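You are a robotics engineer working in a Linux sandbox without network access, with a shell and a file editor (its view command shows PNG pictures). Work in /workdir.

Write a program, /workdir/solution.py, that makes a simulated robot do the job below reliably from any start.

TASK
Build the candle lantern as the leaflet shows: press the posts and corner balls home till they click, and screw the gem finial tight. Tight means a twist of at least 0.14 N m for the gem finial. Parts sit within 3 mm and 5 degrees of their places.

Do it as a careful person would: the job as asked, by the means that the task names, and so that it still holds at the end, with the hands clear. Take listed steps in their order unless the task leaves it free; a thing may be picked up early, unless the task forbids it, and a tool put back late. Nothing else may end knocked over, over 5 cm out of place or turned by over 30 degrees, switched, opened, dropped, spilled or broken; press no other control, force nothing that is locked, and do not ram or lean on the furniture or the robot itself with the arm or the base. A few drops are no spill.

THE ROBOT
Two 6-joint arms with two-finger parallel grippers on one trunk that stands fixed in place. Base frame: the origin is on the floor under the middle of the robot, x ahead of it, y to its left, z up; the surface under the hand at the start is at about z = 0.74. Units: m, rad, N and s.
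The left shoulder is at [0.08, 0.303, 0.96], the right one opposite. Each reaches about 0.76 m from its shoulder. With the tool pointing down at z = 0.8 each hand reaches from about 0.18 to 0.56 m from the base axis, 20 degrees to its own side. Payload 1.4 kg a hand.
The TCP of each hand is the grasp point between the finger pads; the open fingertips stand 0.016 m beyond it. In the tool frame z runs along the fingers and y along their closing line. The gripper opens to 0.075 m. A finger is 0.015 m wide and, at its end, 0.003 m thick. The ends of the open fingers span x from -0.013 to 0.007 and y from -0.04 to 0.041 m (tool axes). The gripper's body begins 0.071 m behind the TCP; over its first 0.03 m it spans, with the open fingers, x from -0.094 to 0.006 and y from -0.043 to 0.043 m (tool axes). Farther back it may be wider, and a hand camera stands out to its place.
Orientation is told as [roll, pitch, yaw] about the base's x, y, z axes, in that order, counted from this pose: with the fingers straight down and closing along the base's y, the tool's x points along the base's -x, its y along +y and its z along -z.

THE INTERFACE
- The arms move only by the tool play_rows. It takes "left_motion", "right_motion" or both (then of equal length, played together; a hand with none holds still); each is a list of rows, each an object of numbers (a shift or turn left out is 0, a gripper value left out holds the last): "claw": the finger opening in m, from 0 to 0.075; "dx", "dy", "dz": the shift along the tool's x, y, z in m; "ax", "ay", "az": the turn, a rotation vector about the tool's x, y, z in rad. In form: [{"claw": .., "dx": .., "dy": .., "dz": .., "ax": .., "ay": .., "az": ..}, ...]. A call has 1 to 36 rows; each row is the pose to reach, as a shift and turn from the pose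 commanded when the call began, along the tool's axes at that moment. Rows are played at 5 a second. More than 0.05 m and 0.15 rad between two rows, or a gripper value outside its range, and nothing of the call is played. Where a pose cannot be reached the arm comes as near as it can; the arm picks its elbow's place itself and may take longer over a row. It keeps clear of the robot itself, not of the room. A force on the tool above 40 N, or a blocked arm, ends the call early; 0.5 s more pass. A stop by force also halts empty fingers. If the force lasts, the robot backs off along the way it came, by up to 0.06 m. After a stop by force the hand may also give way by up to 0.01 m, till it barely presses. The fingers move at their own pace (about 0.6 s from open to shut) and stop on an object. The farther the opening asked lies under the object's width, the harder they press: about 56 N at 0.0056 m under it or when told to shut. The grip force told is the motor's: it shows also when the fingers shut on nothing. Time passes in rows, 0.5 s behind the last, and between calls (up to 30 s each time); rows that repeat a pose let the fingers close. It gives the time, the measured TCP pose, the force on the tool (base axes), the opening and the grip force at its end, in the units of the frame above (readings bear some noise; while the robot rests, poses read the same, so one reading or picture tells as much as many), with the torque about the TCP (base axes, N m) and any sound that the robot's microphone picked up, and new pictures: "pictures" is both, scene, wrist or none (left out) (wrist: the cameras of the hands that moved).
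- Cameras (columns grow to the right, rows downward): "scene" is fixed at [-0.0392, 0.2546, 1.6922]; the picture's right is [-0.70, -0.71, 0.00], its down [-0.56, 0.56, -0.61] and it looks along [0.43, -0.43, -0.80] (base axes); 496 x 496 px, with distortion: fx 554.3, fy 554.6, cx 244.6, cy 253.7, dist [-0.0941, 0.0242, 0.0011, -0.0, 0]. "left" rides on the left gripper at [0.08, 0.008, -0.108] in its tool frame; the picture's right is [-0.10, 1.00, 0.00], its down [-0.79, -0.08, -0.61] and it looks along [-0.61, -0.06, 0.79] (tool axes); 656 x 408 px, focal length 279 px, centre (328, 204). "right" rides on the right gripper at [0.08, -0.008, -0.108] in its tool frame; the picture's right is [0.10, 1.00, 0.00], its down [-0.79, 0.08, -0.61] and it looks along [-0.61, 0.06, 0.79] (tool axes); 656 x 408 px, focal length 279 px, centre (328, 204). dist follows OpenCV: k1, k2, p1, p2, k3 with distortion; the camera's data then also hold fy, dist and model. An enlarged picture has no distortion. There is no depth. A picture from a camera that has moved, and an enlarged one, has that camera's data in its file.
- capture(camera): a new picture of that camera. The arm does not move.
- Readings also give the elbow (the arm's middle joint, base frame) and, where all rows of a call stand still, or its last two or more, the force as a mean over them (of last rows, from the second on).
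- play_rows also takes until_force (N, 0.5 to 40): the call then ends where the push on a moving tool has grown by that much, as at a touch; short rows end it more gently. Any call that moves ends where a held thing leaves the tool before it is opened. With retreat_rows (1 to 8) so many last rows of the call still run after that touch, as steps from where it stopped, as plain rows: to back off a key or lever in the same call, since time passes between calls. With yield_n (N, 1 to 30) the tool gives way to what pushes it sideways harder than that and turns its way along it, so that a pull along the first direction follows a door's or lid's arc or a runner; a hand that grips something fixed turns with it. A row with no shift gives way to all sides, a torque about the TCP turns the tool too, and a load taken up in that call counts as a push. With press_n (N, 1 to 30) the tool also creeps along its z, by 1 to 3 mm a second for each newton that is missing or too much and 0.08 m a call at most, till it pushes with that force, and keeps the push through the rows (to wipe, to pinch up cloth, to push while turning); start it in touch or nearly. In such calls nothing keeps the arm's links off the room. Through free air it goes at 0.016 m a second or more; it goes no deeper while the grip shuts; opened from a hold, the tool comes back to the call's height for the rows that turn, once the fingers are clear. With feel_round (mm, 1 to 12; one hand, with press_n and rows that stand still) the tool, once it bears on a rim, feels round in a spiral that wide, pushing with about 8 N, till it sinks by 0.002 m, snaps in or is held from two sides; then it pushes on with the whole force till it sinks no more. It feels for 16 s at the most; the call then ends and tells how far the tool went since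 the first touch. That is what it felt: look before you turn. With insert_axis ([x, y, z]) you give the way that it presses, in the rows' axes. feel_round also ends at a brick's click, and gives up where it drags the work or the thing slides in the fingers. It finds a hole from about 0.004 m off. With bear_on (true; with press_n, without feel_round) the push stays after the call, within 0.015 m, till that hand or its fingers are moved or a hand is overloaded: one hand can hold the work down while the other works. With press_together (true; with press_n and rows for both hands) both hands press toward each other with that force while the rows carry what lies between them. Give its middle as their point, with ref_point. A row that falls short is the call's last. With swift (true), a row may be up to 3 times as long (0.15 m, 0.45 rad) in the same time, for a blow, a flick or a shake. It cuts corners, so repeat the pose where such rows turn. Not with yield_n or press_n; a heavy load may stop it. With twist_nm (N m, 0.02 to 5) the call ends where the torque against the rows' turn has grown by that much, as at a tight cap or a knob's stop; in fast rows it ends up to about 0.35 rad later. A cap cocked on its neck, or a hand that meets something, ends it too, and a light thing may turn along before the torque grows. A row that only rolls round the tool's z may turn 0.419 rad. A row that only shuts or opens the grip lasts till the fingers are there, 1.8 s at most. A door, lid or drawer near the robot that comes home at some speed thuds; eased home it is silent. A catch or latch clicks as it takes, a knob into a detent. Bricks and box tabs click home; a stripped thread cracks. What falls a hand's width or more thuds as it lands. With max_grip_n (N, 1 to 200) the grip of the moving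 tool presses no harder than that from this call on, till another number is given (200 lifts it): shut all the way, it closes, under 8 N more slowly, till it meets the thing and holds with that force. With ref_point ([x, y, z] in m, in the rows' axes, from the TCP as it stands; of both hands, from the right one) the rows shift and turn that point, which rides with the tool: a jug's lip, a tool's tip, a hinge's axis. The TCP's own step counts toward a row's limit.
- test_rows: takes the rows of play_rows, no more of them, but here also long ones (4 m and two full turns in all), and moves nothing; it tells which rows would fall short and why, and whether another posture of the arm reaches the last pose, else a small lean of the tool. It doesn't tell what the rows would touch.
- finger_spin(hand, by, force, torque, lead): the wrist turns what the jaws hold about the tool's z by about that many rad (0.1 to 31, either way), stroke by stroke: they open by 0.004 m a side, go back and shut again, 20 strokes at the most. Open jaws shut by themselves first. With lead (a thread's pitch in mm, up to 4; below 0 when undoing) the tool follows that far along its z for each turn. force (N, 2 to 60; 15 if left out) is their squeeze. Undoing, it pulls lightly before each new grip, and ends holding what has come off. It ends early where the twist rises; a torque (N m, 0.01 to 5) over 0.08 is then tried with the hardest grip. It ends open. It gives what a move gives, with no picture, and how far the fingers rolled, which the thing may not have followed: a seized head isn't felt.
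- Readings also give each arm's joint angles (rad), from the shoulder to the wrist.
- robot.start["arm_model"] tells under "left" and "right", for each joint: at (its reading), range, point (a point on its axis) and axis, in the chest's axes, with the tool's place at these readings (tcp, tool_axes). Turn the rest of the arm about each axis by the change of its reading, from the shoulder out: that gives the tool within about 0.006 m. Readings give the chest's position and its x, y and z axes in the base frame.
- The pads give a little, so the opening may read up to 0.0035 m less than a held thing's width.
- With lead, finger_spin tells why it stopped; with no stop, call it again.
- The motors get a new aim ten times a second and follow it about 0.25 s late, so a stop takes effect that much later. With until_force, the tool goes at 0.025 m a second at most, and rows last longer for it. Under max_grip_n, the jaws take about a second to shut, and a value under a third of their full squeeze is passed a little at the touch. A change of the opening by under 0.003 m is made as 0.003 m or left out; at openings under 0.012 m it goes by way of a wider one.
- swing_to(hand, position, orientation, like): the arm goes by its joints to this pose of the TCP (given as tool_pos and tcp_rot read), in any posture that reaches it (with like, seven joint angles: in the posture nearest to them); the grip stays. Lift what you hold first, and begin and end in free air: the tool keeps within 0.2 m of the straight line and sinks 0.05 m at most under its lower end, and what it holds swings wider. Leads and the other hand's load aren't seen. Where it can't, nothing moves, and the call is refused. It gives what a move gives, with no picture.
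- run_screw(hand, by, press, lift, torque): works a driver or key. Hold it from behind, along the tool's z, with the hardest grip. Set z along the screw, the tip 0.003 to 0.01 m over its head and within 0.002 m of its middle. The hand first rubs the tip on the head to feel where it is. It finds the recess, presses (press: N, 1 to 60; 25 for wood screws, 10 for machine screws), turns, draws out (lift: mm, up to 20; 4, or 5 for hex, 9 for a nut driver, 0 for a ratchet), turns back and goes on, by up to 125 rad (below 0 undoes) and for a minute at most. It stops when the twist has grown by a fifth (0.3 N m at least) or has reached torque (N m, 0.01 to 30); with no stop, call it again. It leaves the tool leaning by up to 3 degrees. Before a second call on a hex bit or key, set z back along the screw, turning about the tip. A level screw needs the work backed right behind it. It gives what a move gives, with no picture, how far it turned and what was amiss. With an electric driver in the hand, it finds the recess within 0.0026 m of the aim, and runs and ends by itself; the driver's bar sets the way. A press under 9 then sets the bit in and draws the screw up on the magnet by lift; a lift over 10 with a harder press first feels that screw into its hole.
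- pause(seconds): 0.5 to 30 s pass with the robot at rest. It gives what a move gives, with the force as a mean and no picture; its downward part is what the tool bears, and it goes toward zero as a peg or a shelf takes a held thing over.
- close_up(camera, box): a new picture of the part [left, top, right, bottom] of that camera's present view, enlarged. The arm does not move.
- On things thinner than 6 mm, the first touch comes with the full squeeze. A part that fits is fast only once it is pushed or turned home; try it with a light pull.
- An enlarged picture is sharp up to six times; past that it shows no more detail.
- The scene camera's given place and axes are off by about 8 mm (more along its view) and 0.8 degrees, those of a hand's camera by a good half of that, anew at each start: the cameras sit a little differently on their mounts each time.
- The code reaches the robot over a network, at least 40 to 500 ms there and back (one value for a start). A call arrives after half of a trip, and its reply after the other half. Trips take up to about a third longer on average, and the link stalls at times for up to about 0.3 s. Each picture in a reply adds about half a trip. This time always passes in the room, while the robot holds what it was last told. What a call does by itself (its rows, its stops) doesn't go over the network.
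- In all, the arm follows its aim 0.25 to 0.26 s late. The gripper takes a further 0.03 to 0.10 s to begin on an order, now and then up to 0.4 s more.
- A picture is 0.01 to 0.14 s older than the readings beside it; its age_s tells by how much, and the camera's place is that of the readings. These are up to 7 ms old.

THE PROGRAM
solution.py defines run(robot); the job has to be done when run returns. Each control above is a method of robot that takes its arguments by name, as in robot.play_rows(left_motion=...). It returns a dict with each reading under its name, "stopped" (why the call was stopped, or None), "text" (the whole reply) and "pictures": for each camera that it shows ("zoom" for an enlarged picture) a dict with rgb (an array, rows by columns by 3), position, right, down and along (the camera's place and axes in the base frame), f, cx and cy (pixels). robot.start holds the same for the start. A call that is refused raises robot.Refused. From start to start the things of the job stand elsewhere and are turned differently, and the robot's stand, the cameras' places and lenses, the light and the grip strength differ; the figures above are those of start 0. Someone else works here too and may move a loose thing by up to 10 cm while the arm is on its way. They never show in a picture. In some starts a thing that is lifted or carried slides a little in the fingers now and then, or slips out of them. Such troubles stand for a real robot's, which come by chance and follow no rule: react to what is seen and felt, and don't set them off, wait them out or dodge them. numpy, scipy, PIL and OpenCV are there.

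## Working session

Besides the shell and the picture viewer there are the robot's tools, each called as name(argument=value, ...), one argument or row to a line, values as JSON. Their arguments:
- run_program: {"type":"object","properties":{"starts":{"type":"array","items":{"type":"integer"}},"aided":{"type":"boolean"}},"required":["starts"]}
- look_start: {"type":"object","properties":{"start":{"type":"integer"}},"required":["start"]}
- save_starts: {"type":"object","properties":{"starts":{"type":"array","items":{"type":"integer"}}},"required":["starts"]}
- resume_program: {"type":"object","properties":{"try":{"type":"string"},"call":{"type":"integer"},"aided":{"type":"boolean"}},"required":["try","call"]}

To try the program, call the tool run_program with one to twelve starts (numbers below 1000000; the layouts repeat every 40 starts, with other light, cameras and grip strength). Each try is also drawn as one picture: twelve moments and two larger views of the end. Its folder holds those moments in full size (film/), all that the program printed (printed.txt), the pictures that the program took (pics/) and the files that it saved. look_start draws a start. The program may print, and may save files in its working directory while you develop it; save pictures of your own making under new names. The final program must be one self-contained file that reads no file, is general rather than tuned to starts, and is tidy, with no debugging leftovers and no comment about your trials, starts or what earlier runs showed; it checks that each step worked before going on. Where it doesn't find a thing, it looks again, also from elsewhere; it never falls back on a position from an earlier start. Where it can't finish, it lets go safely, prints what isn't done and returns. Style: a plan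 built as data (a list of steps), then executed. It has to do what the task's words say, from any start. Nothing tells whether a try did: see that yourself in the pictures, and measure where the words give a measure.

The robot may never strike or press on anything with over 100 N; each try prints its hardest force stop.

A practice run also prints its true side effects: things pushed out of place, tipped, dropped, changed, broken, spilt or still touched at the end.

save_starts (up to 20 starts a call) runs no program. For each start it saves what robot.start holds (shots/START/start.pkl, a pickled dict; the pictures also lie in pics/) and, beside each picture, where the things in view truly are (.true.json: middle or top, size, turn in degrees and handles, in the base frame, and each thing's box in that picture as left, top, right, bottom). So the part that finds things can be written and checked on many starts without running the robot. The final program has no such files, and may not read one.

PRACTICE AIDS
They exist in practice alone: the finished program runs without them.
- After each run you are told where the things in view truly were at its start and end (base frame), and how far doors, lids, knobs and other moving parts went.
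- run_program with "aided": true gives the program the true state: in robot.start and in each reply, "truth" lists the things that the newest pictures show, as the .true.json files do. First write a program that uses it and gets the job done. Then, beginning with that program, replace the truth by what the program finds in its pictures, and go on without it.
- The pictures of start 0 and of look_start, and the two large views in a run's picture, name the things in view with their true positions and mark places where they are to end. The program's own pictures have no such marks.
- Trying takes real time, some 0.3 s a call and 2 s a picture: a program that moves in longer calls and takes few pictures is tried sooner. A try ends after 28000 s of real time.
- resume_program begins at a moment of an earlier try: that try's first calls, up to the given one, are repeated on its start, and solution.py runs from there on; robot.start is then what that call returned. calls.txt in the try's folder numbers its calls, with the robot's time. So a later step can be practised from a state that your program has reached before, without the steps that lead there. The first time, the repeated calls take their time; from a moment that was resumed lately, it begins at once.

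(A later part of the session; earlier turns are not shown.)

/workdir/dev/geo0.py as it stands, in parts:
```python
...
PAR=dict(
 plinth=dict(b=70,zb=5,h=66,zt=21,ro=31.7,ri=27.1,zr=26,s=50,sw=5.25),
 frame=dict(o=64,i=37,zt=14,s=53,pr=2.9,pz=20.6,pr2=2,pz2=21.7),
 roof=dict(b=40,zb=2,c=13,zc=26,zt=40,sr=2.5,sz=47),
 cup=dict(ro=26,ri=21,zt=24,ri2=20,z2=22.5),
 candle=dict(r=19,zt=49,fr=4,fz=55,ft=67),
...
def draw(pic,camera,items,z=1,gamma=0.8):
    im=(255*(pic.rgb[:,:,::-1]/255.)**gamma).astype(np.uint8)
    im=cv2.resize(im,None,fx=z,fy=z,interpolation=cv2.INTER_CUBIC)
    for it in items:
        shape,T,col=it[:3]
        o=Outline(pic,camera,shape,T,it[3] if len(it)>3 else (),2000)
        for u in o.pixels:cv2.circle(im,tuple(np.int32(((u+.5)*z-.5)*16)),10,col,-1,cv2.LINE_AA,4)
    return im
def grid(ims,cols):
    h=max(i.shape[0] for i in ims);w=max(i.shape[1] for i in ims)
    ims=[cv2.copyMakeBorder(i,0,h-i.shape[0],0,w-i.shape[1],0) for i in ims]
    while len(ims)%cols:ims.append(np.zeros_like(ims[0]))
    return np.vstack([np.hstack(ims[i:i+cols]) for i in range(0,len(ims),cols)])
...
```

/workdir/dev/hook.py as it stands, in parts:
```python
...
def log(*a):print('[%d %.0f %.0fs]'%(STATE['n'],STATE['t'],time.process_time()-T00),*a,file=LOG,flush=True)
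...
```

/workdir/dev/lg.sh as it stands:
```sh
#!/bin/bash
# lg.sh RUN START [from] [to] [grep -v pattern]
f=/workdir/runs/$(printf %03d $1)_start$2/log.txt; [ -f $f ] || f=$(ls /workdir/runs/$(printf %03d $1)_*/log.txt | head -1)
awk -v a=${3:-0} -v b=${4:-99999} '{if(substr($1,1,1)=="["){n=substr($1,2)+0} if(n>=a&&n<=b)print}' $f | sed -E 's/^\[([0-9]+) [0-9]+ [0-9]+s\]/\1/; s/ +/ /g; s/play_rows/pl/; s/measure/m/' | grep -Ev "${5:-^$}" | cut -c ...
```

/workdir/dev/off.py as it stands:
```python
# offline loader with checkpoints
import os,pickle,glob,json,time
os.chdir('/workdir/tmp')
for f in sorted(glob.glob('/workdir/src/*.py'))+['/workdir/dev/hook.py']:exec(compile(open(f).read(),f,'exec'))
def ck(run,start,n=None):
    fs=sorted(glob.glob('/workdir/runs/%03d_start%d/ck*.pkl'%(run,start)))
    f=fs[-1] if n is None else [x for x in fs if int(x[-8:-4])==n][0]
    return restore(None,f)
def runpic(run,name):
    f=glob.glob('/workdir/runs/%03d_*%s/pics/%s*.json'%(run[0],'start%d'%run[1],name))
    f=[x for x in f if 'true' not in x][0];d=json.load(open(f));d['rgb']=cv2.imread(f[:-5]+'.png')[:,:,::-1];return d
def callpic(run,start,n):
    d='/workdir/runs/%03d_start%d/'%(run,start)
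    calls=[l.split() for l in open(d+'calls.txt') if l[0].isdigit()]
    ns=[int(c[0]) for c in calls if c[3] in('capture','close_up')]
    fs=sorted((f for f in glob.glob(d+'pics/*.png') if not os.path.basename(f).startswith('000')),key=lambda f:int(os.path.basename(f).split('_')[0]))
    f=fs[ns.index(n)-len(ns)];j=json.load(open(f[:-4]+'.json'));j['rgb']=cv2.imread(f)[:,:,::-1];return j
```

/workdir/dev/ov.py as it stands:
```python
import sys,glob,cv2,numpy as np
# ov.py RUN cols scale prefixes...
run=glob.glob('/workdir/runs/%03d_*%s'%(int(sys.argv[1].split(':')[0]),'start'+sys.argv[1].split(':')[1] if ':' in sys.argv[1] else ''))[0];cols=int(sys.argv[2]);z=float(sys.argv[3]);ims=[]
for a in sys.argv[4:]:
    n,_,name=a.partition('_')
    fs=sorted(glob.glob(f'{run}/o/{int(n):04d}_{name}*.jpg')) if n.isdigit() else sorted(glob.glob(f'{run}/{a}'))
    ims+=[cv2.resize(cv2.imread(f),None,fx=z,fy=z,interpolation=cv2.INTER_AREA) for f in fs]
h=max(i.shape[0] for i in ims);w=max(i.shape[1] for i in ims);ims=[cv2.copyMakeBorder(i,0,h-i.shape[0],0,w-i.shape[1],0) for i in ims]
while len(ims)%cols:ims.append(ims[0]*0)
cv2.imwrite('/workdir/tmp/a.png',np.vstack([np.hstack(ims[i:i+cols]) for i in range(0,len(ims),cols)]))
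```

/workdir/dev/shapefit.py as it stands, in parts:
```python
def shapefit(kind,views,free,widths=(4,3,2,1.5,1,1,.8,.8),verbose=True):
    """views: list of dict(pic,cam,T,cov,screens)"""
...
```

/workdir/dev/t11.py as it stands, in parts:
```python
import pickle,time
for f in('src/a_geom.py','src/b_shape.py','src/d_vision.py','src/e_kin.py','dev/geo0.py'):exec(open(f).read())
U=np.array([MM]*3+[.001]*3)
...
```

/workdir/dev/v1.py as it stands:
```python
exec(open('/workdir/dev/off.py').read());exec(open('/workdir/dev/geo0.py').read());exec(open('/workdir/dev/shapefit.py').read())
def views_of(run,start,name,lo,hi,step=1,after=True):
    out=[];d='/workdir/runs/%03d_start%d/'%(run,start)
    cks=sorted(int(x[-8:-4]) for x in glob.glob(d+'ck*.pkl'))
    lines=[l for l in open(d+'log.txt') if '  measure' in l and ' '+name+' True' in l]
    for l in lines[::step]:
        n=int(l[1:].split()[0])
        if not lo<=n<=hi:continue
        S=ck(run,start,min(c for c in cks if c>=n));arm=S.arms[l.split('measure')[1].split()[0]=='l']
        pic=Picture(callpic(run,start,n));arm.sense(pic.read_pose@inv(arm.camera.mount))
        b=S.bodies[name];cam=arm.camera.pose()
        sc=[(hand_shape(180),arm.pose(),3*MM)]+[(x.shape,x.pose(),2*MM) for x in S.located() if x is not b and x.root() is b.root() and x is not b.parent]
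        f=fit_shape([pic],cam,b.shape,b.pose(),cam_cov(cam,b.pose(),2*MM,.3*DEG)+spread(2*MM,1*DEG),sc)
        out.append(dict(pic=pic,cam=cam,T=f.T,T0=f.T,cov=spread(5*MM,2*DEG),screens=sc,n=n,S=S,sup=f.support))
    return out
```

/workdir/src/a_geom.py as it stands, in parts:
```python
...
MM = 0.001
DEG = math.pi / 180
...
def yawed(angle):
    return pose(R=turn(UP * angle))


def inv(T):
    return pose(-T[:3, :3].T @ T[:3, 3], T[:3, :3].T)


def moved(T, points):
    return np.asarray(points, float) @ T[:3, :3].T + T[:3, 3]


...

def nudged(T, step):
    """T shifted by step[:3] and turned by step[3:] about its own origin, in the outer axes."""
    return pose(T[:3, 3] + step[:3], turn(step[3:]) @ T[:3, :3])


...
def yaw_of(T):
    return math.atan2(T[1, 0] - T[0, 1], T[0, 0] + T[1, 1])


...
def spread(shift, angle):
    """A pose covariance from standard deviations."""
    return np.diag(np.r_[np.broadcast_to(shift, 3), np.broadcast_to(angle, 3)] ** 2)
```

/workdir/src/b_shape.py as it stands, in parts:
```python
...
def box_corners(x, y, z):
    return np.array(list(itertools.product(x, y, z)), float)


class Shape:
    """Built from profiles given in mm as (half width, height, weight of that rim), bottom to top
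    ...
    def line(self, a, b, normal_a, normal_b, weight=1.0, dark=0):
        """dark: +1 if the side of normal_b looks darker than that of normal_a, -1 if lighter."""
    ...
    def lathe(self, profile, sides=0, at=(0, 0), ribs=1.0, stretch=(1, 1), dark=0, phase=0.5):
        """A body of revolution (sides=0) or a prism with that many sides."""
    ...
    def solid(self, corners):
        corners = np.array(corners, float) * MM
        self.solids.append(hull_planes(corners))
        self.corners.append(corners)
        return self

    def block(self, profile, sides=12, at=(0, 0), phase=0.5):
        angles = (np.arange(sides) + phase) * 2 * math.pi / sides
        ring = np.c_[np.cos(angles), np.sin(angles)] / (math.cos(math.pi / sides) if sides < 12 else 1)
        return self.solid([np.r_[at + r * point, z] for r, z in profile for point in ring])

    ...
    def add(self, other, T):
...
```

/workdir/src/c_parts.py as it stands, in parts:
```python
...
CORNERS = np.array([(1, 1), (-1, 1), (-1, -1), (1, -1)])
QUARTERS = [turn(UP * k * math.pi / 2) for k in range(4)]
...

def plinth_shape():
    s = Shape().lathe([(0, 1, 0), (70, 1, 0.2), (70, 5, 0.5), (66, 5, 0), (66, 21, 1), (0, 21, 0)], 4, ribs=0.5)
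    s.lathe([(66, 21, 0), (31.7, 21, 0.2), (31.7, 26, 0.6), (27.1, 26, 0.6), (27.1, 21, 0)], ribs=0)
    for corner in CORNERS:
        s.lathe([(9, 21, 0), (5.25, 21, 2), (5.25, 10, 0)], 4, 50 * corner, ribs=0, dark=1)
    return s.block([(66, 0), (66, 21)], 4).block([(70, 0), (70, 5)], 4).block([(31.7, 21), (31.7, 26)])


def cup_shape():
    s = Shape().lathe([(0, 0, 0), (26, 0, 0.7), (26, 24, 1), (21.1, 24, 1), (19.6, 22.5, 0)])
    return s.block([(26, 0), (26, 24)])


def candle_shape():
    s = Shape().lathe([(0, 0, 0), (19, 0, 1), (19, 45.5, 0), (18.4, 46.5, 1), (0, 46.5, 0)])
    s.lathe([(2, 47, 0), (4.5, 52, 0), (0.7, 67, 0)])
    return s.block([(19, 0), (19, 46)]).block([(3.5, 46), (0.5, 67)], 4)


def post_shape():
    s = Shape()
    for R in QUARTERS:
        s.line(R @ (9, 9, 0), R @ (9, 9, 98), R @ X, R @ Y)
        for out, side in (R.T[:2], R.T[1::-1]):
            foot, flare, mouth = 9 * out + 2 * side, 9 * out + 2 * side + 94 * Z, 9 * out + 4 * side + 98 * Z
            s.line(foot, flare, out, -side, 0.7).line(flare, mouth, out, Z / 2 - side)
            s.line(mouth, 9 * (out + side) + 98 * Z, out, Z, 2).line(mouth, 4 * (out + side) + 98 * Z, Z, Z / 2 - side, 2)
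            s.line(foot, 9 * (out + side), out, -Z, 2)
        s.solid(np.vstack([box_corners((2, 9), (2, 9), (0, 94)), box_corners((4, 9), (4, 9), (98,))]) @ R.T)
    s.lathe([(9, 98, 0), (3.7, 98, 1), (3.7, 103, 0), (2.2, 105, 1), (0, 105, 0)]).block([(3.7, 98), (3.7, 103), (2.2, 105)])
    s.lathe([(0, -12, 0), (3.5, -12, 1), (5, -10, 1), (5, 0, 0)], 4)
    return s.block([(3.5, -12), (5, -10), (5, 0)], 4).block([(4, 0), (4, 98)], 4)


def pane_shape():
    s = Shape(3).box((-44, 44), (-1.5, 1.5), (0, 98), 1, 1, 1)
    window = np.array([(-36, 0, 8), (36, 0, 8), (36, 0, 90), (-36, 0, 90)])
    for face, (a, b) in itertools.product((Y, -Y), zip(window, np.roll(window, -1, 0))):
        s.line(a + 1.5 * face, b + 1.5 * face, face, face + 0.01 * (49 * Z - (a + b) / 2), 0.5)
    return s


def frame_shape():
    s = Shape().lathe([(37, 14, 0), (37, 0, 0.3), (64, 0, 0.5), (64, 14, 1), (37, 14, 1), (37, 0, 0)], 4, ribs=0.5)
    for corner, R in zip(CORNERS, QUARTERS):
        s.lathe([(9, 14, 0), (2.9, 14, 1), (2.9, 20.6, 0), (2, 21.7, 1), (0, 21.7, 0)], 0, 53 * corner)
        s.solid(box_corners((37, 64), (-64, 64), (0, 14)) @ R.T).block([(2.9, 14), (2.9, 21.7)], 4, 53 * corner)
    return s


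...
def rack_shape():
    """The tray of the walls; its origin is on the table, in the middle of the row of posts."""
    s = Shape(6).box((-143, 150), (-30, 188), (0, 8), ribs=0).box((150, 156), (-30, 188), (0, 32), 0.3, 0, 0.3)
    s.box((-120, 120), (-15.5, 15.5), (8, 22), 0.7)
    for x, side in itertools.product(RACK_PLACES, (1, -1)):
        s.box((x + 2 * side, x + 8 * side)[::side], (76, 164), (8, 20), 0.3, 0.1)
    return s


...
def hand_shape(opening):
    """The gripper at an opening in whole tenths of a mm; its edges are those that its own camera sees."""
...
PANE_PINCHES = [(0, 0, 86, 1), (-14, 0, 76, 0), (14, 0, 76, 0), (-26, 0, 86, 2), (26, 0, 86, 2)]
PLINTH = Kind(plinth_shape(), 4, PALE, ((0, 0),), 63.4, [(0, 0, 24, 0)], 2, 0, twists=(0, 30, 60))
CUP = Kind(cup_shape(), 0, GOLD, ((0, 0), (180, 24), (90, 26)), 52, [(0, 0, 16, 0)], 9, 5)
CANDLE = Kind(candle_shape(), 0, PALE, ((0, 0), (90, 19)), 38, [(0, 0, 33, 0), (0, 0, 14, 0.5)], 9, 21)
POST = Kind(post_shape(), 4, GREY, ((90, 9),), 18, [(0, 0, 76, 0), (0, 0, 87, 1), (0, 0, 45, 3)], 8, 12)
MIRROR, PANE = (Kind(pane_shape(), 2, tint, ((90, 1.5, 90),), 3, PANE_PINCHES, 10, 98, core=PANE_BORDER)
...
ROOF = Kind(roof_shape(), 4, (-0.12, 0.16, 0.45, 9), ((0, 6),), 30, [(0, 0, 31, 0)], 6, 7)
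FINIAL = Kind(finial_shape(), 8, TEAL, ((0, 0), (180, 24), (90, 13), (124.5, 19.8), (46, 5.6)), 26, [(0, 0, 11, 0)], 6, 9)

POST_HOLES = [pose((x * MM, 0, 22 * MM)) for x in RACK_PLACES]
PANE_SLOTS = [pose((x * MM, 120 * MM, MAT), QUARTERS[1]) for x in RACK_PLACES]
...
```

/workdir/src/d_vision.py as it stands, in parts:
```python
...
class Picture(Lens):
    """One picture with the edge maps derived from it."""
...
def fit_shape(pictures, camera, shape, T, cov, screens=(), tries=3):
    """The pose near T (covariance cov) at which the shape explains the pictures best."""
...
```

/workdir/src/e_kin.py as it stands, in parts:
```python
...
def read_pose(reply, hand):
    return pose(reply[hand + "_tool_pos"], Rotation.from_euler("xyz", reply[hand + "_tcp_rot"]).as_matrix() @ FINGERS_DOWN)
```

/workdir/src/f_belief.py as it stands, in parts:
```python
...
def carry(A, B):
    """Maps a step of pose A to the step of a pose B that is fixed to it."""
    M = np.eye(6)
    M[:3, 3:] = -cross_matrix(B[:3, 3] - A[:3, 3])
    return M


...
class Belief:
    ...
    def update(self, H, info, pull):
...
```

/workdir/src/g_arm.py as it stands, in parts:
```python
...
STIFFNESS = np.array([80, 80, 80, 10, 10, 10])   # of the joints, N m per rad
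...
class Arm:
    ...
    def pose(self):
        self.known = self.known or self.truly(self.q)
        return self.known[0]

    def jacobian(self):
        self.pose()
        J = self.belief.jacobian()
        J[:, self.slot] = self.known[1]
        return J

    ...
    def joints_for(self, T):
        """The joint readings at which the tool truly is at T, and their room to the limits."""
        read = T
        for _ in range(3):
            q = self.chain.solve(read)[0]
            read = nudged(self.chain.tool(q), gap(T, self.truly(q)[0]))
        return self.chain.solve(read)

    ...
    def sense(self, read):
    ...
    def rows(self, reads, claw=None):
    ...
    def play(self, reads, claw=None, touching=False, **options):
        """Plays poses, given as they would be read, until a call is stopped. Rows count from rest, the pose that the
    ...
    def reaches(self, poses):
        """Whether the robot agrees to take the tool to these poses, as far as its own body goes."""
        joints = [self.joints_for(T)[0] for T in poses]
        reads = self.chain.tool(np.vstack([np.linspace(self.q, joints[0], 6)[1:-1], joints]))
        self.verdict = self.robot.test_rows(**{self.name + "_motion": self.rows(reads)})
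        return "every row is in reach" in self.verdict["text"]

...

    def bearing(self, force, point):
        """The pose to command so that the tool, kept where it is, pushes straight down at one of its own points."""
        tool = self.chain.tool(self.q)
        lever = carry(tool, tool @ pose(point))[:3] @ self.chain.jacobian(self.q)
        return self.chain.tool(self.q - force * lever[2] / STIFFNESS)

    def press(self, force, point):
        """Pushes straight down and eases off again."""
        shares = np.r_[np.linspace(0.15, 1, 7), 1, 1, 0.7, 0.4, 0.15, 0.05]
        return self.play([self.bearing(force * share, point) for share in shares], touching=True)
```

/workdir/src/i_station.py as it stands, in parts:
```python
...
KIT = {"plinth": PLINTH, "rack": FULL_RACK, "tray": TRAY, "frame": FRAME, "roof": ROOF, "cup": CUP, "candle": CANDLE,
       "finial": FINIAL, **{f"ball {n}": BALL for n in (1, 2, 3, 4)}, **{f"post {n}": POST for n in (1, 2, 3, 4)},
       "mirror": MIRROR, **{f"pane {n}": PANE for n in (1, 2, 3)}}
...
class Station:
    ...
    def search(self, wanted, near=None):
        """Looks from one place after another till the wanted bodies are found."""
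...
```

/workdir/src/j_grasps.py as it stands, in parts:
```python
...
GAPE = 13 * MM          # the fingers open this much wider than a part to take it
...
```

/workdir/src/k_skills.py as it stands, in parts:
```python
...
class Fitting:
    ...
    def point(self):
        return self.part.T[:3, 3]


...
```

View /workdir/tmp/a.png

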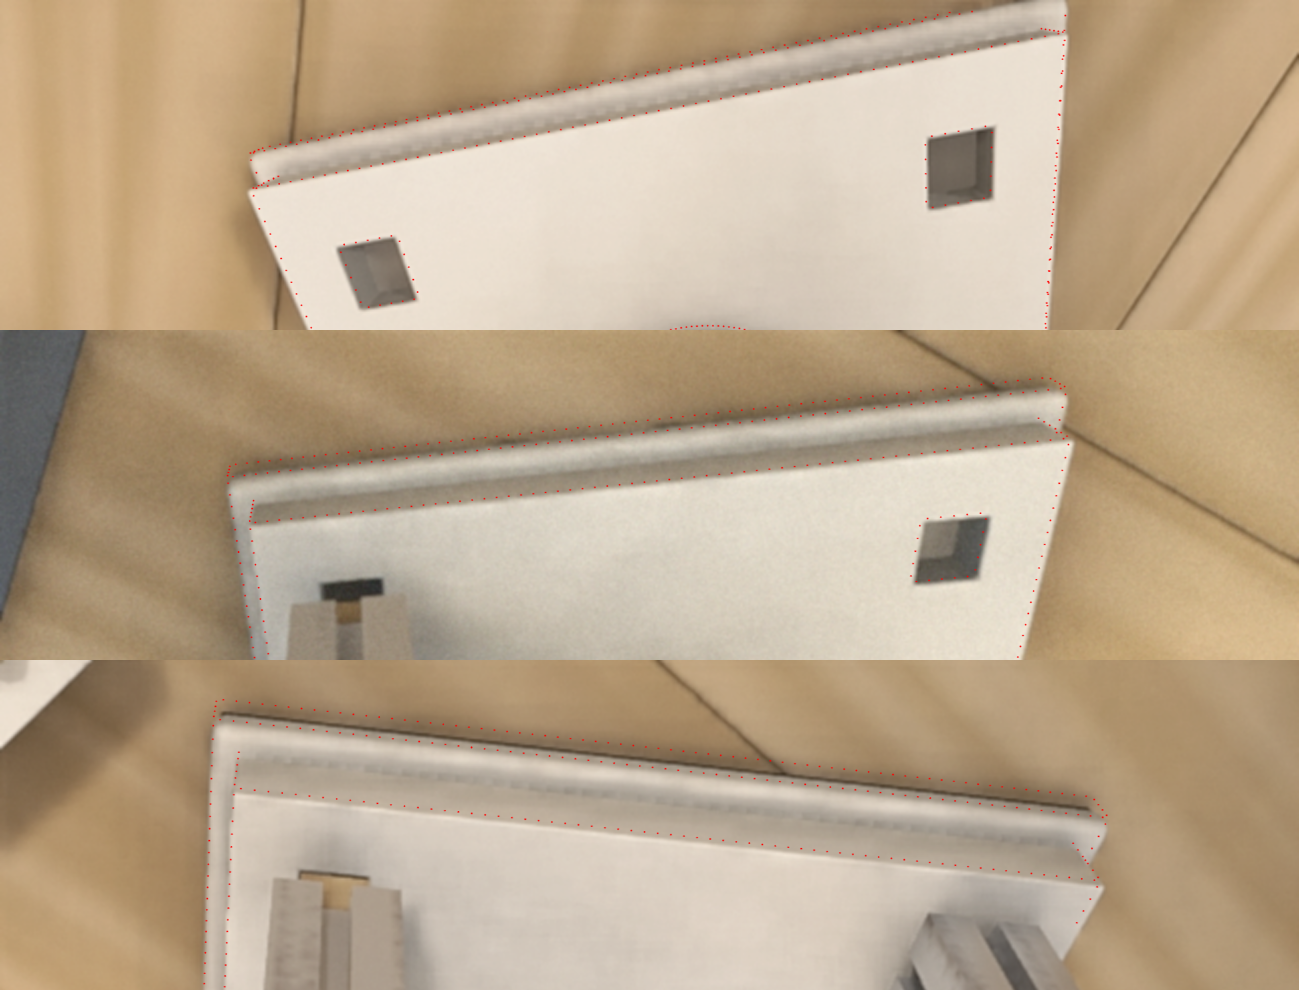

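```bash
cd /workdir; cat > tmp/x.py <<'E'
exec(open('/workdir/dev/v1.py').read())
# plinth + posts as one rigid body
def pl(p):
    s=Shape().lathe([(66,2,0),(70,7,.5),(66,11,0),(66,20,1),(0,20,0)],4,ribs=0)
    s.lathe([(66,20,0),(32,20,.2),(32,25.5,.6),(27.1,25.5,.6),(27.1,20,0)],ribs=0).block([(66,0),(66,20)],4)
    return s
PAR['both']=dict(PAR['post'],z0=20,s=50,zt=100,zf=96,dz=105,dz2=107)
mk=make
def make(kind,**k):
    if kind!='both':return mk(kind,**k)
    p={**PAR['both'],**k};s=pl(p);post=mk('post',**{n:p[n] for n in PAR['post']})
    for c in CORNERS:s.add(post,pose(np.r_[p['s']*c,p['z0']]*MM))
    return s
V=views_of(18,3,'plinth',350,420,1)
for v in V:
    S=v['S'];v['T']=v['T0']=v['T']@pose((0,0,MM));v['screens']=[x for x in v['screens'] if x[0] is not POST.shape]
V=[v for v in V if v['n'] in(351,354,371,379,384,390,393,410,415)];print([v['n'] for v in V])
shapefit('both',V,['zt','zf','dz','dz2','dr','dr2','h','g','g2'],(3,2,1.5,1,1,.8,.8))
V=sum((views_of(18,3,'post %d'%k,115,355,3) for k in(1,2,3,4)),[]);print(len(V))
E
python tmp/x.py 2>&1 | tail -5;  W=120 dev/lg.sh 18 3 115 183 ' pl |TEXT| m l left' | head -50
```

```text
[351, 354, 371, 379, 384, 390, 393]
both sup 0.66 {'zt': 100.48, 'zf': 96.41, 'dz': 105.0, 'dz2': 106.47, 'dr': 3.95, 'dr2': 2.19, 'h': 9.01, 'g': 2.0, 'g2': 3.52}
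20
115 m r candle True sup 0.67 seen 0.70 surp 3 moved [ 0.2 1. 1.9 2.1 0.4 -0. ] z4.4
115 SEATED True [ 0.15 1. 1.68 2.01 0.44 -0.01]
115 CHECKPOINT far left post
117 FETCH post 2 left cost 0.9 tilt 0 [-1. 0. 84.]
119 m l post 2 True sup 0.71 seen 0.79 surp 2 moved [-2.4 -1. -0.5 0.1 -0. 0.1] z4.4
122 m l post 2 True sup 0.63 seen 0.70 surp 1 moved [-0.5 0.6 -0.3 -0. 0.1 -0. ] z4.0
128 m l post 2 True sup 0.65 seen 0.66 surp 1 moved [0.2 0.6 0.6 0.4 0.1 0.2] z3.1
129 m l post 2 True sup 0.64 seen 0.65 surp 0 moved [-0.1 -0. 0. -0. 0. 0.1] z3.1
129 PLACE costs [ 0.31 0.57 1000000. ]
132 m l post 2 True sup 0.62 seen 0.65 surp 0 moved [-0. -0. 0. 0. 0. 0.1] z3.1
133 m l plinth True sup 0.61 seen 0.60 surp 1 moved [-0.6 1.1 -2.3 0.3 0. -0. ] z2.4
133 ALIGN [ 1.91 -0.09 26.37 -0.8 -0.12 0.38]
138 m l post 2 True sup 0.62 seen 0.64 surp 0 moved [ 0.2 0.1 0. 0.1 -0.1 0.2] z3.1
139 m l plinth True sup 0.59 seen 0.57 surp 0 moved [ 0.2 -0. -0.1 -0. -0. 0. ] z2.3
139 ALIGN [-0.26 -0.35 6.97 0.18 0.03 -0.03]
141 DOWN [-1.68 1.78 14.06 0.47 0.32 0.02]
142 m l post 2 True sup 0.62 seen 0.64 surp 0 moved [-0. -0. 0. 0. 0. 0.1] z3.0
143 m l plinth True sup 0.59 seen 0.56 surp 1 moved [ 0.4 1. -0.6 0.1 0. 0.1] z2.3
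145 m l post 2 True sup 0.60 seen 0.64 surp 1 moved [-0.1 -0. 0. -0. 0.1 0.2] z3.0
146 m l plinth True sup 0.59 seen 0.57 surp 0 moved [ 0.4 0.2 0.1 -0. -0. 0.1] z2.3
146 ALIGN [-2.34 0.87 5.23 0.09 0.39 -0.05]
149 m l post 2 True sup 0.61 seen 0.65 surp 0 moved [ 0.1 0. 0. 0. -0. -0. ] z3.0
150 m l plinth True sup 0.59 seen 0.58 surp 1 moved [ 0.6 0.6 -0.4 0. -0. 0.1] z2.3
150 ALIGN [-0.85 0.41 9.15 -0.03 0.02 0.05]
152 DOWN [ 4.44 -3.55 14.39 -0.77 -0.73 0. ]
153 m l post 2 True sup 0.65 seen 0.65 surp 0 moved [-0.1 -0. -0. 0. 0. -0.1] z3.0
154 m l plinth True sup 0.62 seen 0.55 surp 0 moved [ 0.1 0.2 -0.2 0. -0. 0. ] z2.3
156 m l post 2 True sup 0.61 seen 0.64 surp 0 moved [-0. 0. 0. 0. 0. 0.] z3.0
157 m l plinth True sup 0.60 seen 0.57 surp 0 moved [ 0.1 -0. 0.1 -0. -0. 0. ] z2.3
157 ALIGN [ 0.81 1.28 8.65 -0.07 0.05 -0.06]
159 m l post 2 True sup 0.62 seen 0.64 surp 0 moved [ 0. 0. -0. 0. -0. 0.] z3.0
160 m l plinth True sup 0.59 seen 0.56 surp 2 moved [-0.9 -0.5 0.1 -0. 0. -0.1] z2.3
160 ALIGN [ 0.8 1.24 8.68 -0.03 -0.04 -0.02]
165 m l post 2 True sup 0.60 seen 0.64 surp 0 moved [ 0. 0. 0. 0. -0. 0.1] z3.0
166 m l plinth True sup 0.60 seen 0.56 surp 0 moved [-0.1 0.1 -0.3 0. 0. -0. ] z2.3
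166 ALIGN [-0.75 1.25 6.31 0.04 0.18 0.14]
168 m l post 2 True sup 0.60 seen 0.64 surp 0 moved [ 0. 0. 0. 0. -0. 0.1] z3.0
169 m l plinth True sup 0.59 seen 0.56 surp 0 moved [-0. -0.1 -0.1 -0. -0. -0. ] z2.3
169 ALIGN [-0.55 1.06 5.97 0.03 0.15 0.21]
173 DOWN [ 0.68 -0.29 3.99 -0.04 -0.21 -0.18]
175 DOWN [ 0.9 -0.41 3.11 0.11 -0.13 -0.24]
176 PUSHED 12 [ 1.68 0.73 2.99 0.41 -0.09 -0.2 ] 
177 PUSHED 20 [ 0.88 1.1 1.48 0.42 -0.1 -0.2 ] snap
178 m l post 2 True sup 0.63 seen 0.64 surp 2 moved [ 0.1 -0.1 -0. -0. -0.1 -0. ] z3.0
179 m l plinth True sup 0.60 seen 0.56 surp 1 moved [ 0.2 1.3 -0.9 0.1 0.1 0.1] z2.2
179 IN [ 0.74 0.53 2.4 0.24 -0.28 -0.26]
182 m l plinth True sup 0.66 seen 0.69 surp 0 moved [ 1. -0.2 0.1 -0. -0.1 0.1] z2.5
183 m l post 2 True sup 0.57 seen 0.71 surp 3 moved [-0.6 -0.3 2.4 -0.2 0.3 -1.2] z4.2
183 SEATED True [-0.74 -0.47 2.01 -0.15 0.34 -1.21]
183 CHECKPOINT far right post
```

```bash
cd /workdir; cat > tmp/x.py <<'E'
exec(open('/workdir/dev/v1.py').read())
def raw(run,start,name,ns,cks,shape):
    out=[]
    for n in ns:
        S=ck(run,start,cks);l=[l for l in open('/workdir/runs/%03d_start%d/log.txt'%(run,start)) if l.startswith('[%d '%n) and 'measure' in l][0]
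        arm=S.arms[l.split('measure')[1].split()[0]=='l']
        pic=Picture(callpic(run,start,n));arm.sense(pic.read_pose@inv(arm.camera.mount));b=S.bodies[name];cam=arm.camera.pose()
        sc=[(hand_shape(int((b.kind.width+GAPE)*1e4)),arm.pose(),2*MM)]
        f=fit_shape([pic],cam,shape,b.pose(),spread(3*MM,2*DEG),sc);print(n,round(f.support,2),end='; ')
        out.append(dict(pic=pic,cam=cam,T=f.T,T0=f.T,cov=spread(5*MM,2*DEG),screens=sc))
    return out
import re
def calls(name,lo,hi):return [int(l[1:].split()[0]) for l in open('/workdir/runs/018_start3/log.txt') if re.search('measure . %s True'%name,l) and lo<=int(l[1:].split()[0])<=hi]
ims=[]
for name,kind,c,free in(('candle','candle',86,['zt','fr','fz','ft']),('frame','frame',579,['i','zt','s','pr','pz','pr2','pz2']),('cup','cup',56,['ri','zt','ri2','z2'])):
    V=raw(18,3,name,calls(name,c+1,c+40)[:2],c,KIT[name].shape)
    if name=='candle':PAR[kind]['zt']=47
    PAR[kind].update(shapefit(kind,V,free,(3,2,1.5,1,1,.8,.8)))
    ims+=[draw(v['pic'],v['cam'],[(make(kind),v['T'],(0,0,255),v['screens'])]) for v in V]
cv2.imwrite('/workdir/tmp/a.png',grid(ims,2))
E
python tmp/x.py 2>&1 | tail -5
```

```text
89 0.72; 93 0.73; candle sup 0.82 {'zt': 44.87, 'fr': 4.34, 'fz': 51.88, 'ft': 65.33}
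582 0.92; 588 0.91; frame sup 0.90 {'i': 37.01, 'zt': 14.31, 's': 53.03, 'pr': 2.92, 'pz': 20.05, 'pr2': 1.96, 'pz2': 21.41}
59 0.78; 63 0.75; cup sup 0.83 {'ri': 21.15, 'zt': 22.54, 'ri2': 19.74, 'z2': 20.53}
```

View /workdir/tmp/a.png

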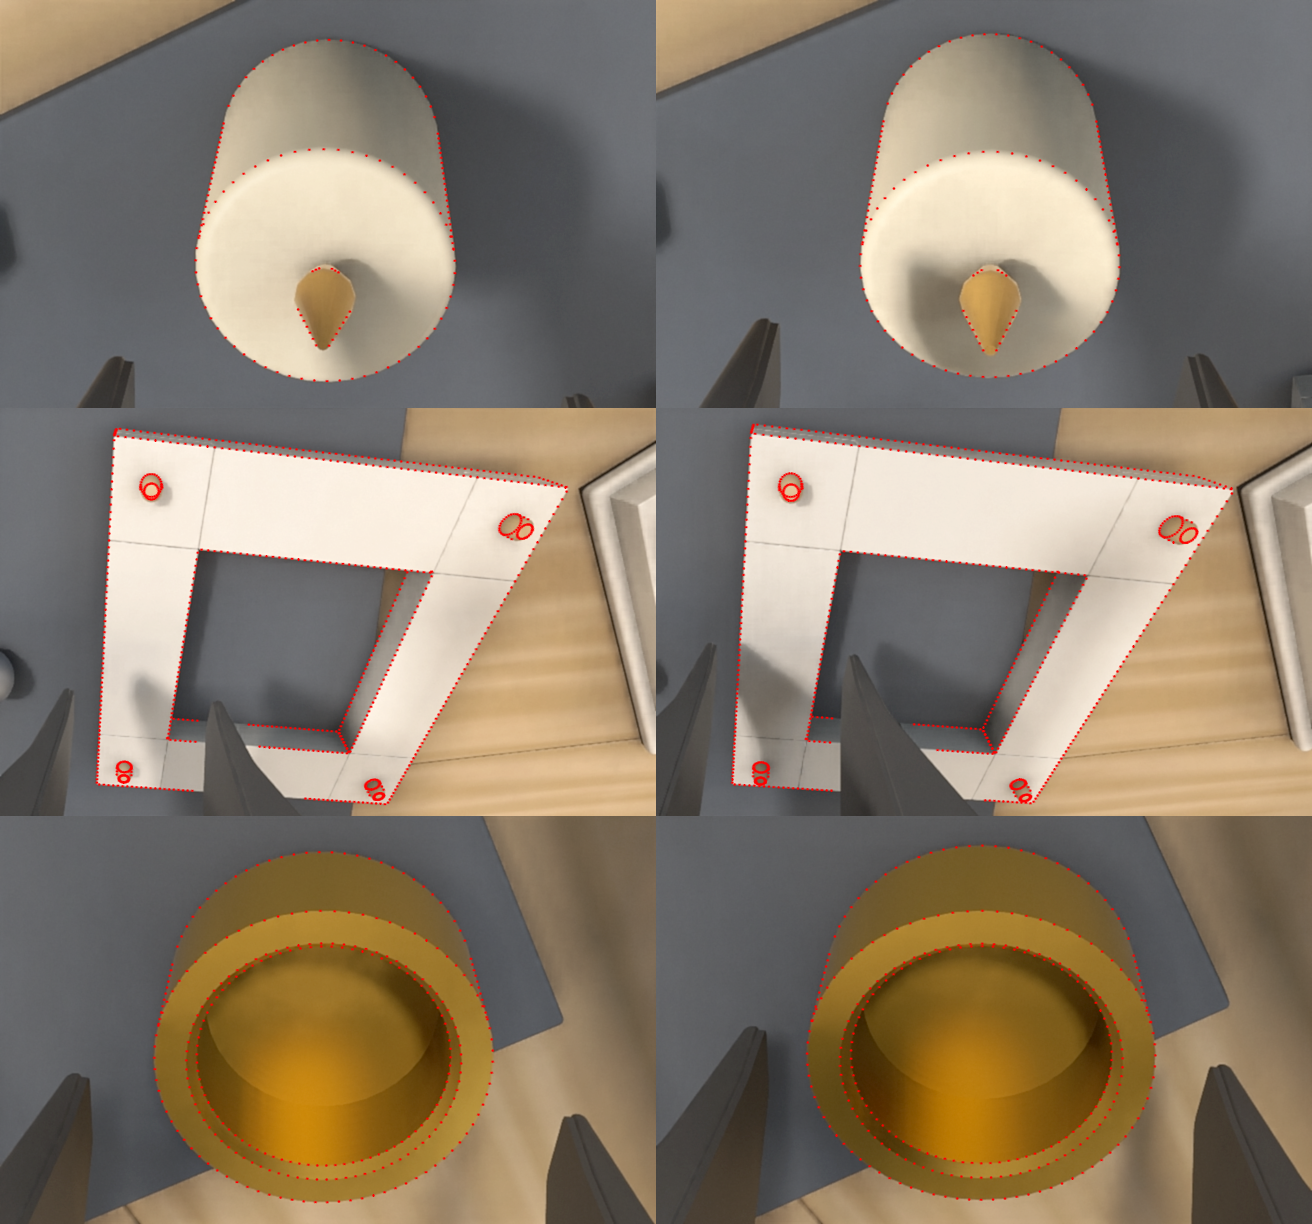

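```bash
cd /workdir; python - <<'E'
def edit(p,*pairs):
    s=open(p).read()
    for a,b in pairs:
        assert s.count(a)==1,(p,a,s.count(a))
        s=s.replace(a,b)
    open(p,'w').write(s)
def between(p,a,b,new):
    s=open(p).read();i=s.index(a);j=s.index(b,i) if b else len(s)
    open(p,'w').write(s[:i]+new+s[j:])
open('dev/ed.py','w').write('''def edit(p,*pairs):
    p='/workdir/src/'+p if '/' not in p else p
    s=open(p).read()
    for a,b in pairs:
        assert s.count(a)==1,(p,a,s.count(a))
        s=s.replace(a,b)
    open(p,'w').write(s)
def between(p,a,b,new):
    p='/workdir/src/'+p if '/' not in p else p
    s=open(p).read();i=s.index(a);j=s.index(b,i) if b else len(s)
    open(p,'w').write(s[:i]+new+s[j:])
''')
between('src/c_parts.py','def plinth_shape','def pane_shape','''def plinth_shape():
    s = Shape().lathe([(66, 2, 0), (70, 7, 0.5), (66, 11, 0), (66, 20, 1), (0, 20, 0)], 4, ribs=0)
    s.lathe([(66, 20, 0), (31.9, 20, 0.2), (31.9, 25.5, 0.6), (27.1, 25.5, 0.6), (27.1, 20, 0)], ribs=0)
    for corner in CORNERS:
        s.lathe([(9, 20, 0), (5.3, 20, 2), (5.3, 10, 0)], 4, 50 * corner, ribs=0, dark=1)
    return s.block([(66, 0), (66, 20)], 4).block([(70, 0), (70, 9)], 4).block([(31.9, 20), (31.9, 25.5)])


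def cup_shape():
    s = Shape().lathe([(24.5, 0, 0), (26, 1.5, 0.7), (26, 24, 1), (21.1, 24, 1), (19.7, 22, 0.4), (19.7, 4, 0)])
    return s.block([(26, 0), (26, 24)])


def candle_shape():
    s = Shape().lathe([(17.3, 0, 0), (19, 1.7, 1), (19, 46.5, 1), (0, 46.5, 0)])
    s.lathe([(2, 48, 0), (4.3, 53.5, 0), (0.7, 67, 0)])
    return s.block([(19, 0), (19, 46)]).block([(3.5, 46), (0.5, 67)], 4)


def post_shape():
    s = Shape()
    for R in QUARTERS:
        s.line(R @ (9, 9, 0), R @ (9, 9, 100), R @ X, R @ Y)
        for out, side in (R.T[:2], R.T[1::-1]):
            foot, flare, mouth = 9 * out + 2 * side, 9 * out + 2 * side + 96 * Z, 9 * out + 3.5 * side + 100 * Z
            s.line(foot, flare, out, -side, 0.7).line(flare, mouth, out, Z / 2 - side)
            s.line(mouth, 9 * (out + side) + 100 * Z, out, Z, 2).line(mouth, 3.5 * (out + side) + 100 * Z, Z, Z / 2 - side, 2)
            s.line(foot, 9 * (out + side), out, -Z, 2)
        s.solid(np.vstack([box_corners((2, 9), (2, 9), (0, 96)), box_corners((3.5, 9), (3.5, 9), (100,))]) @ R.T)
    s.lathe([(9, 100, 0), (3.9, 100, 1), (3.9, 105, 0), (2.2, 106.7, 1), (0, 106.7, 0)]).block([(3.9, 100), (3.9, 105), (2.2, 107)])
    s.lathe([(0, -10, 0), (3.5, -10, 1), (5, -8.5, 1), (5, 0, 0)], 4)
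    return s.block([(3.5, -10), (5, -8.5), (5, 0)], 4).block([(4, 0), (4, 100)], 4)


''')
edit('src/c_parts.py',
("Shape().lathe([(37, 14, 0), (37, 0, 0.3), (64, 0, 0.5), (64, 14, 1), (37, 14, 1), (37, 0, 0)], 4, ribs=0.5)","Shape().lathe([(37, 14.3, 0), (37, 0, 0.3), (64, 0, 0.5), (64, 14.3, 1), (37, 14.3, 1), (37, 0, 0)], 4, ribs=0.5)"),
("[(9, 14, 0), (2.9, 14, 1), (2.9, 20.6, 0), (2, 21.7, 1), (0, 21.7, 0)]","[(9, 14.3, 0), (2.9, 14.3, 1), (2.9, 20.3, 0), (2, 21.5, 1), (0, 21.5, 0)]"),
("(8, 22), 0.7)","(8, 20), 0.7)"),("pose((x * MM, 0, 22 * MM))","pose((x * MM, 0, 20 * MM))"),
("63.4, [(0, 0, 24, 0)], 2, 0","63.8, [(0, 0, 23, 0)], 2, 0"),
("[(0, 0, 76, 0), (0, 0, 87, 1), (0, 0, 45, 3)], 8, 12)","[(0, 0, 78, 0), (0, 0, 89, 1), (0, 0, 45, 3)], 8, 10)"),
("26, [(0, 0, 11, 0)], 6, 9)","26, [(0, 0, 11, 0)], 6, 3)"))
edit('src/a_geom.py',('''def nudged(''','''def swivelled(angle, point):
    """A turn of the room about the vertical through a point."""
    return pose(point) @ yawed(angle) @ pose(-np.asarray(point))


def nudged('''))
edit('src/g_arm.py',('''        self.verdict = self.robot.test_rows(**{self.name + "_motion": self.rows(reads)})
        return "every row is in reach" in self.verdict["text"]''','''        return "every row is in reach" in self.robot.test_rows(**{self.name + "_motion": self.rows(reads)})["text"]'''),
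('''    def bearing(self, force, point):
        """The pose to command so that the tool, kept where it is, pushes straight down at one of its own points."""
        tool = self.chain.tool(self.q)
        lever = carry(tool, tool @ pose(point))[:3] @ self.chain.jacobian(self.q)
        return self.chain.tool(self.q - force * lever[2] / STIFFNESS)
''','''    def bearing(self, q, force, point):
        """The pose to command so that the tool, kept at posture q, pushes straight down at one of its own points."""
        tool = self.chain.tool(q)
        lever = carry(tool, tool @ pose(point))[:3] @ self.chain.jacobian(q)
        return self.chain.tool(q - force * lever[2] / STIFFNESS)
'''),
('''        return self.play([self.bearing(force * share, point) for share in shares], touching=True)
''','''        return self.play([self.bearing(self.q, force * share, point) for share in shares], touching=True)

    def swivel(self, angle, stride, force, point, twist):
        """Turns about the vertical through one of the tool's own points while pushing down on it. Tells whether the
        twist was reached, and how far the tool turned."""
        start, count = self.pose(), math.ceil(abs(angle) / stride)
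        tools = [swivelled(angle * (k + 1) / count, moved(start, point)) @ start for k in range(count)]
        stopped = self.play([self.bearing(self.joints_for(T)[0], force, point) for T in tools], touching=True, twist_nm=twist)
        turned = angle / 2 + yaw_of(yawed(-angle / 2) @ self.pose() @ inv(start))
        if not stopped:
            self.play([self.read])
        return "torque" in (stopped or ""), turned
'''))
E
grep -n "def place_costs" -A6 src/j_grasps.py
```

```text
77:def place_costs(room, arm, kind, seat, grasps):
78-    """By turn and grasp."""
79-    tools = seat @ kind.turns[:, None] @ grasps
80-    lifts = [lifted(kind.entry + HOVER), backed(0.035)]
81-    return room.costs(arm.chain, tools, spheres_at(kind.width + SLACK), lifts) + steepness(tools) * (8 if kind is FINIAL else 1)
82-
83-
```

```bash
cd /workdir; ls start0/pics shots/3/pics; ls runs | tr '\n' ' '; ls tmp | head -40
```

```text
shots/3/pics:
000_left.json
000_left.png
000_left.true.json
000_right.json
000_right.png
000_right.true.json
000_scene.json
000_scene.png
000_scene.true.json

start0/pics:
000_left.json
000_left.png
000_right.json
000_right.png
000_scene.json
000_scene.png
002_start0 003_start0 004_start0 005_start10 006_start5 007_start18 007_start2 007_start3 008_start3 009_start3 009_start5 010_start3 011_start0 011_start10 011_start12 011_start14 012_start3 013_start3 014_start3 015_start3 015_start5 016_start3 017_start3 018_start3 019_start3 020_start3 021_start3 022_start3 a.png
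b.png
calib.pkl
log.txt
x.py
```

```bash
cd /workdir; for r in 002 003 004; do echo $r: $(ls runs/${r}_start0/pics | grep png | tr '\n' ' '); done; ls *.png 2>/dev/null; cat dev/e1.py | head -24
```

```text
002: 000_left.png 000_right.png 000_scene.png 001_zoom.png 002_zoom.png 003_zoom.png 004_zoom.png 005_zoom.png 006_zoom.png 007_zoom.png 008_zoom.png
003: 000_left.png 000_right.png 000_scene.png
004: 000_left.png 000_right.png 000_scene.png 004_right.png 005_zoom.png 010_right.png 011_zoom.png 016_right.png 017_zoom.png 022_right.png 023_zoom.png 028_right.png 029_zoom.png 034_right.png 035_zoom.png 040_right.png 041_zoom.png 046_right.png 047_zoom.png 052_right.png 053_zoom.png 058_right.png 059_zoom.png 065_right.png 066_zoom.png 071_right.png 072_zoom.png 078_left.png 079_zoom.png 084_left.png 085_zoom.png
def run(robot):
    np.set_printoptions(suppress=True,linewidth=200,precision=4)
    x=Ex(robot);h='right'
    t0=time.time()
    print(robot.test_rows(right_motion=[{'dx':-0.5}])['text'])
    print(robot.test_rows(right_motion=[{'dx':-0.05}]))
    r=x.play(h,[x.cmd[h]]*2);print(r['text']);print(x.err(h),list(r))
    T=tool([0.40,-0.25,0.92])
    k=x.kin[h]
    def rep(tag):
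        qc=k.ik(x.cmd[h],joints(x.last,h));qm=k.ik(read_pose(x.last,h),joints(x.last,h))
        print(tag,x.last['t'],*x.err(h),'dq',np.round((qm-qc)*1000,1),'fkerr',np.round((qm-joints(x.last,h))*1000,1),x.last[h+'_force'])
    x.go(h,T);rep('go')
    x.last=robot.pause(seconds=2);rep('pause')
    for ax in range(3):
        for d in [2]*6+[-2]*12+[2]*6:
            T=T.copy();T[ax,3]+=d/1000
            x.go(h,T,tag='step');rep(f'ax{ax} {T[ax,3]:.3f}')
    print('real',time.time()-t0)
    x.save()
```

```bash
cd /workdir; python dev/ov.py 2 4 0.65 'pics/00[1-8]_zoom.png'
```

```text
(no output)
```

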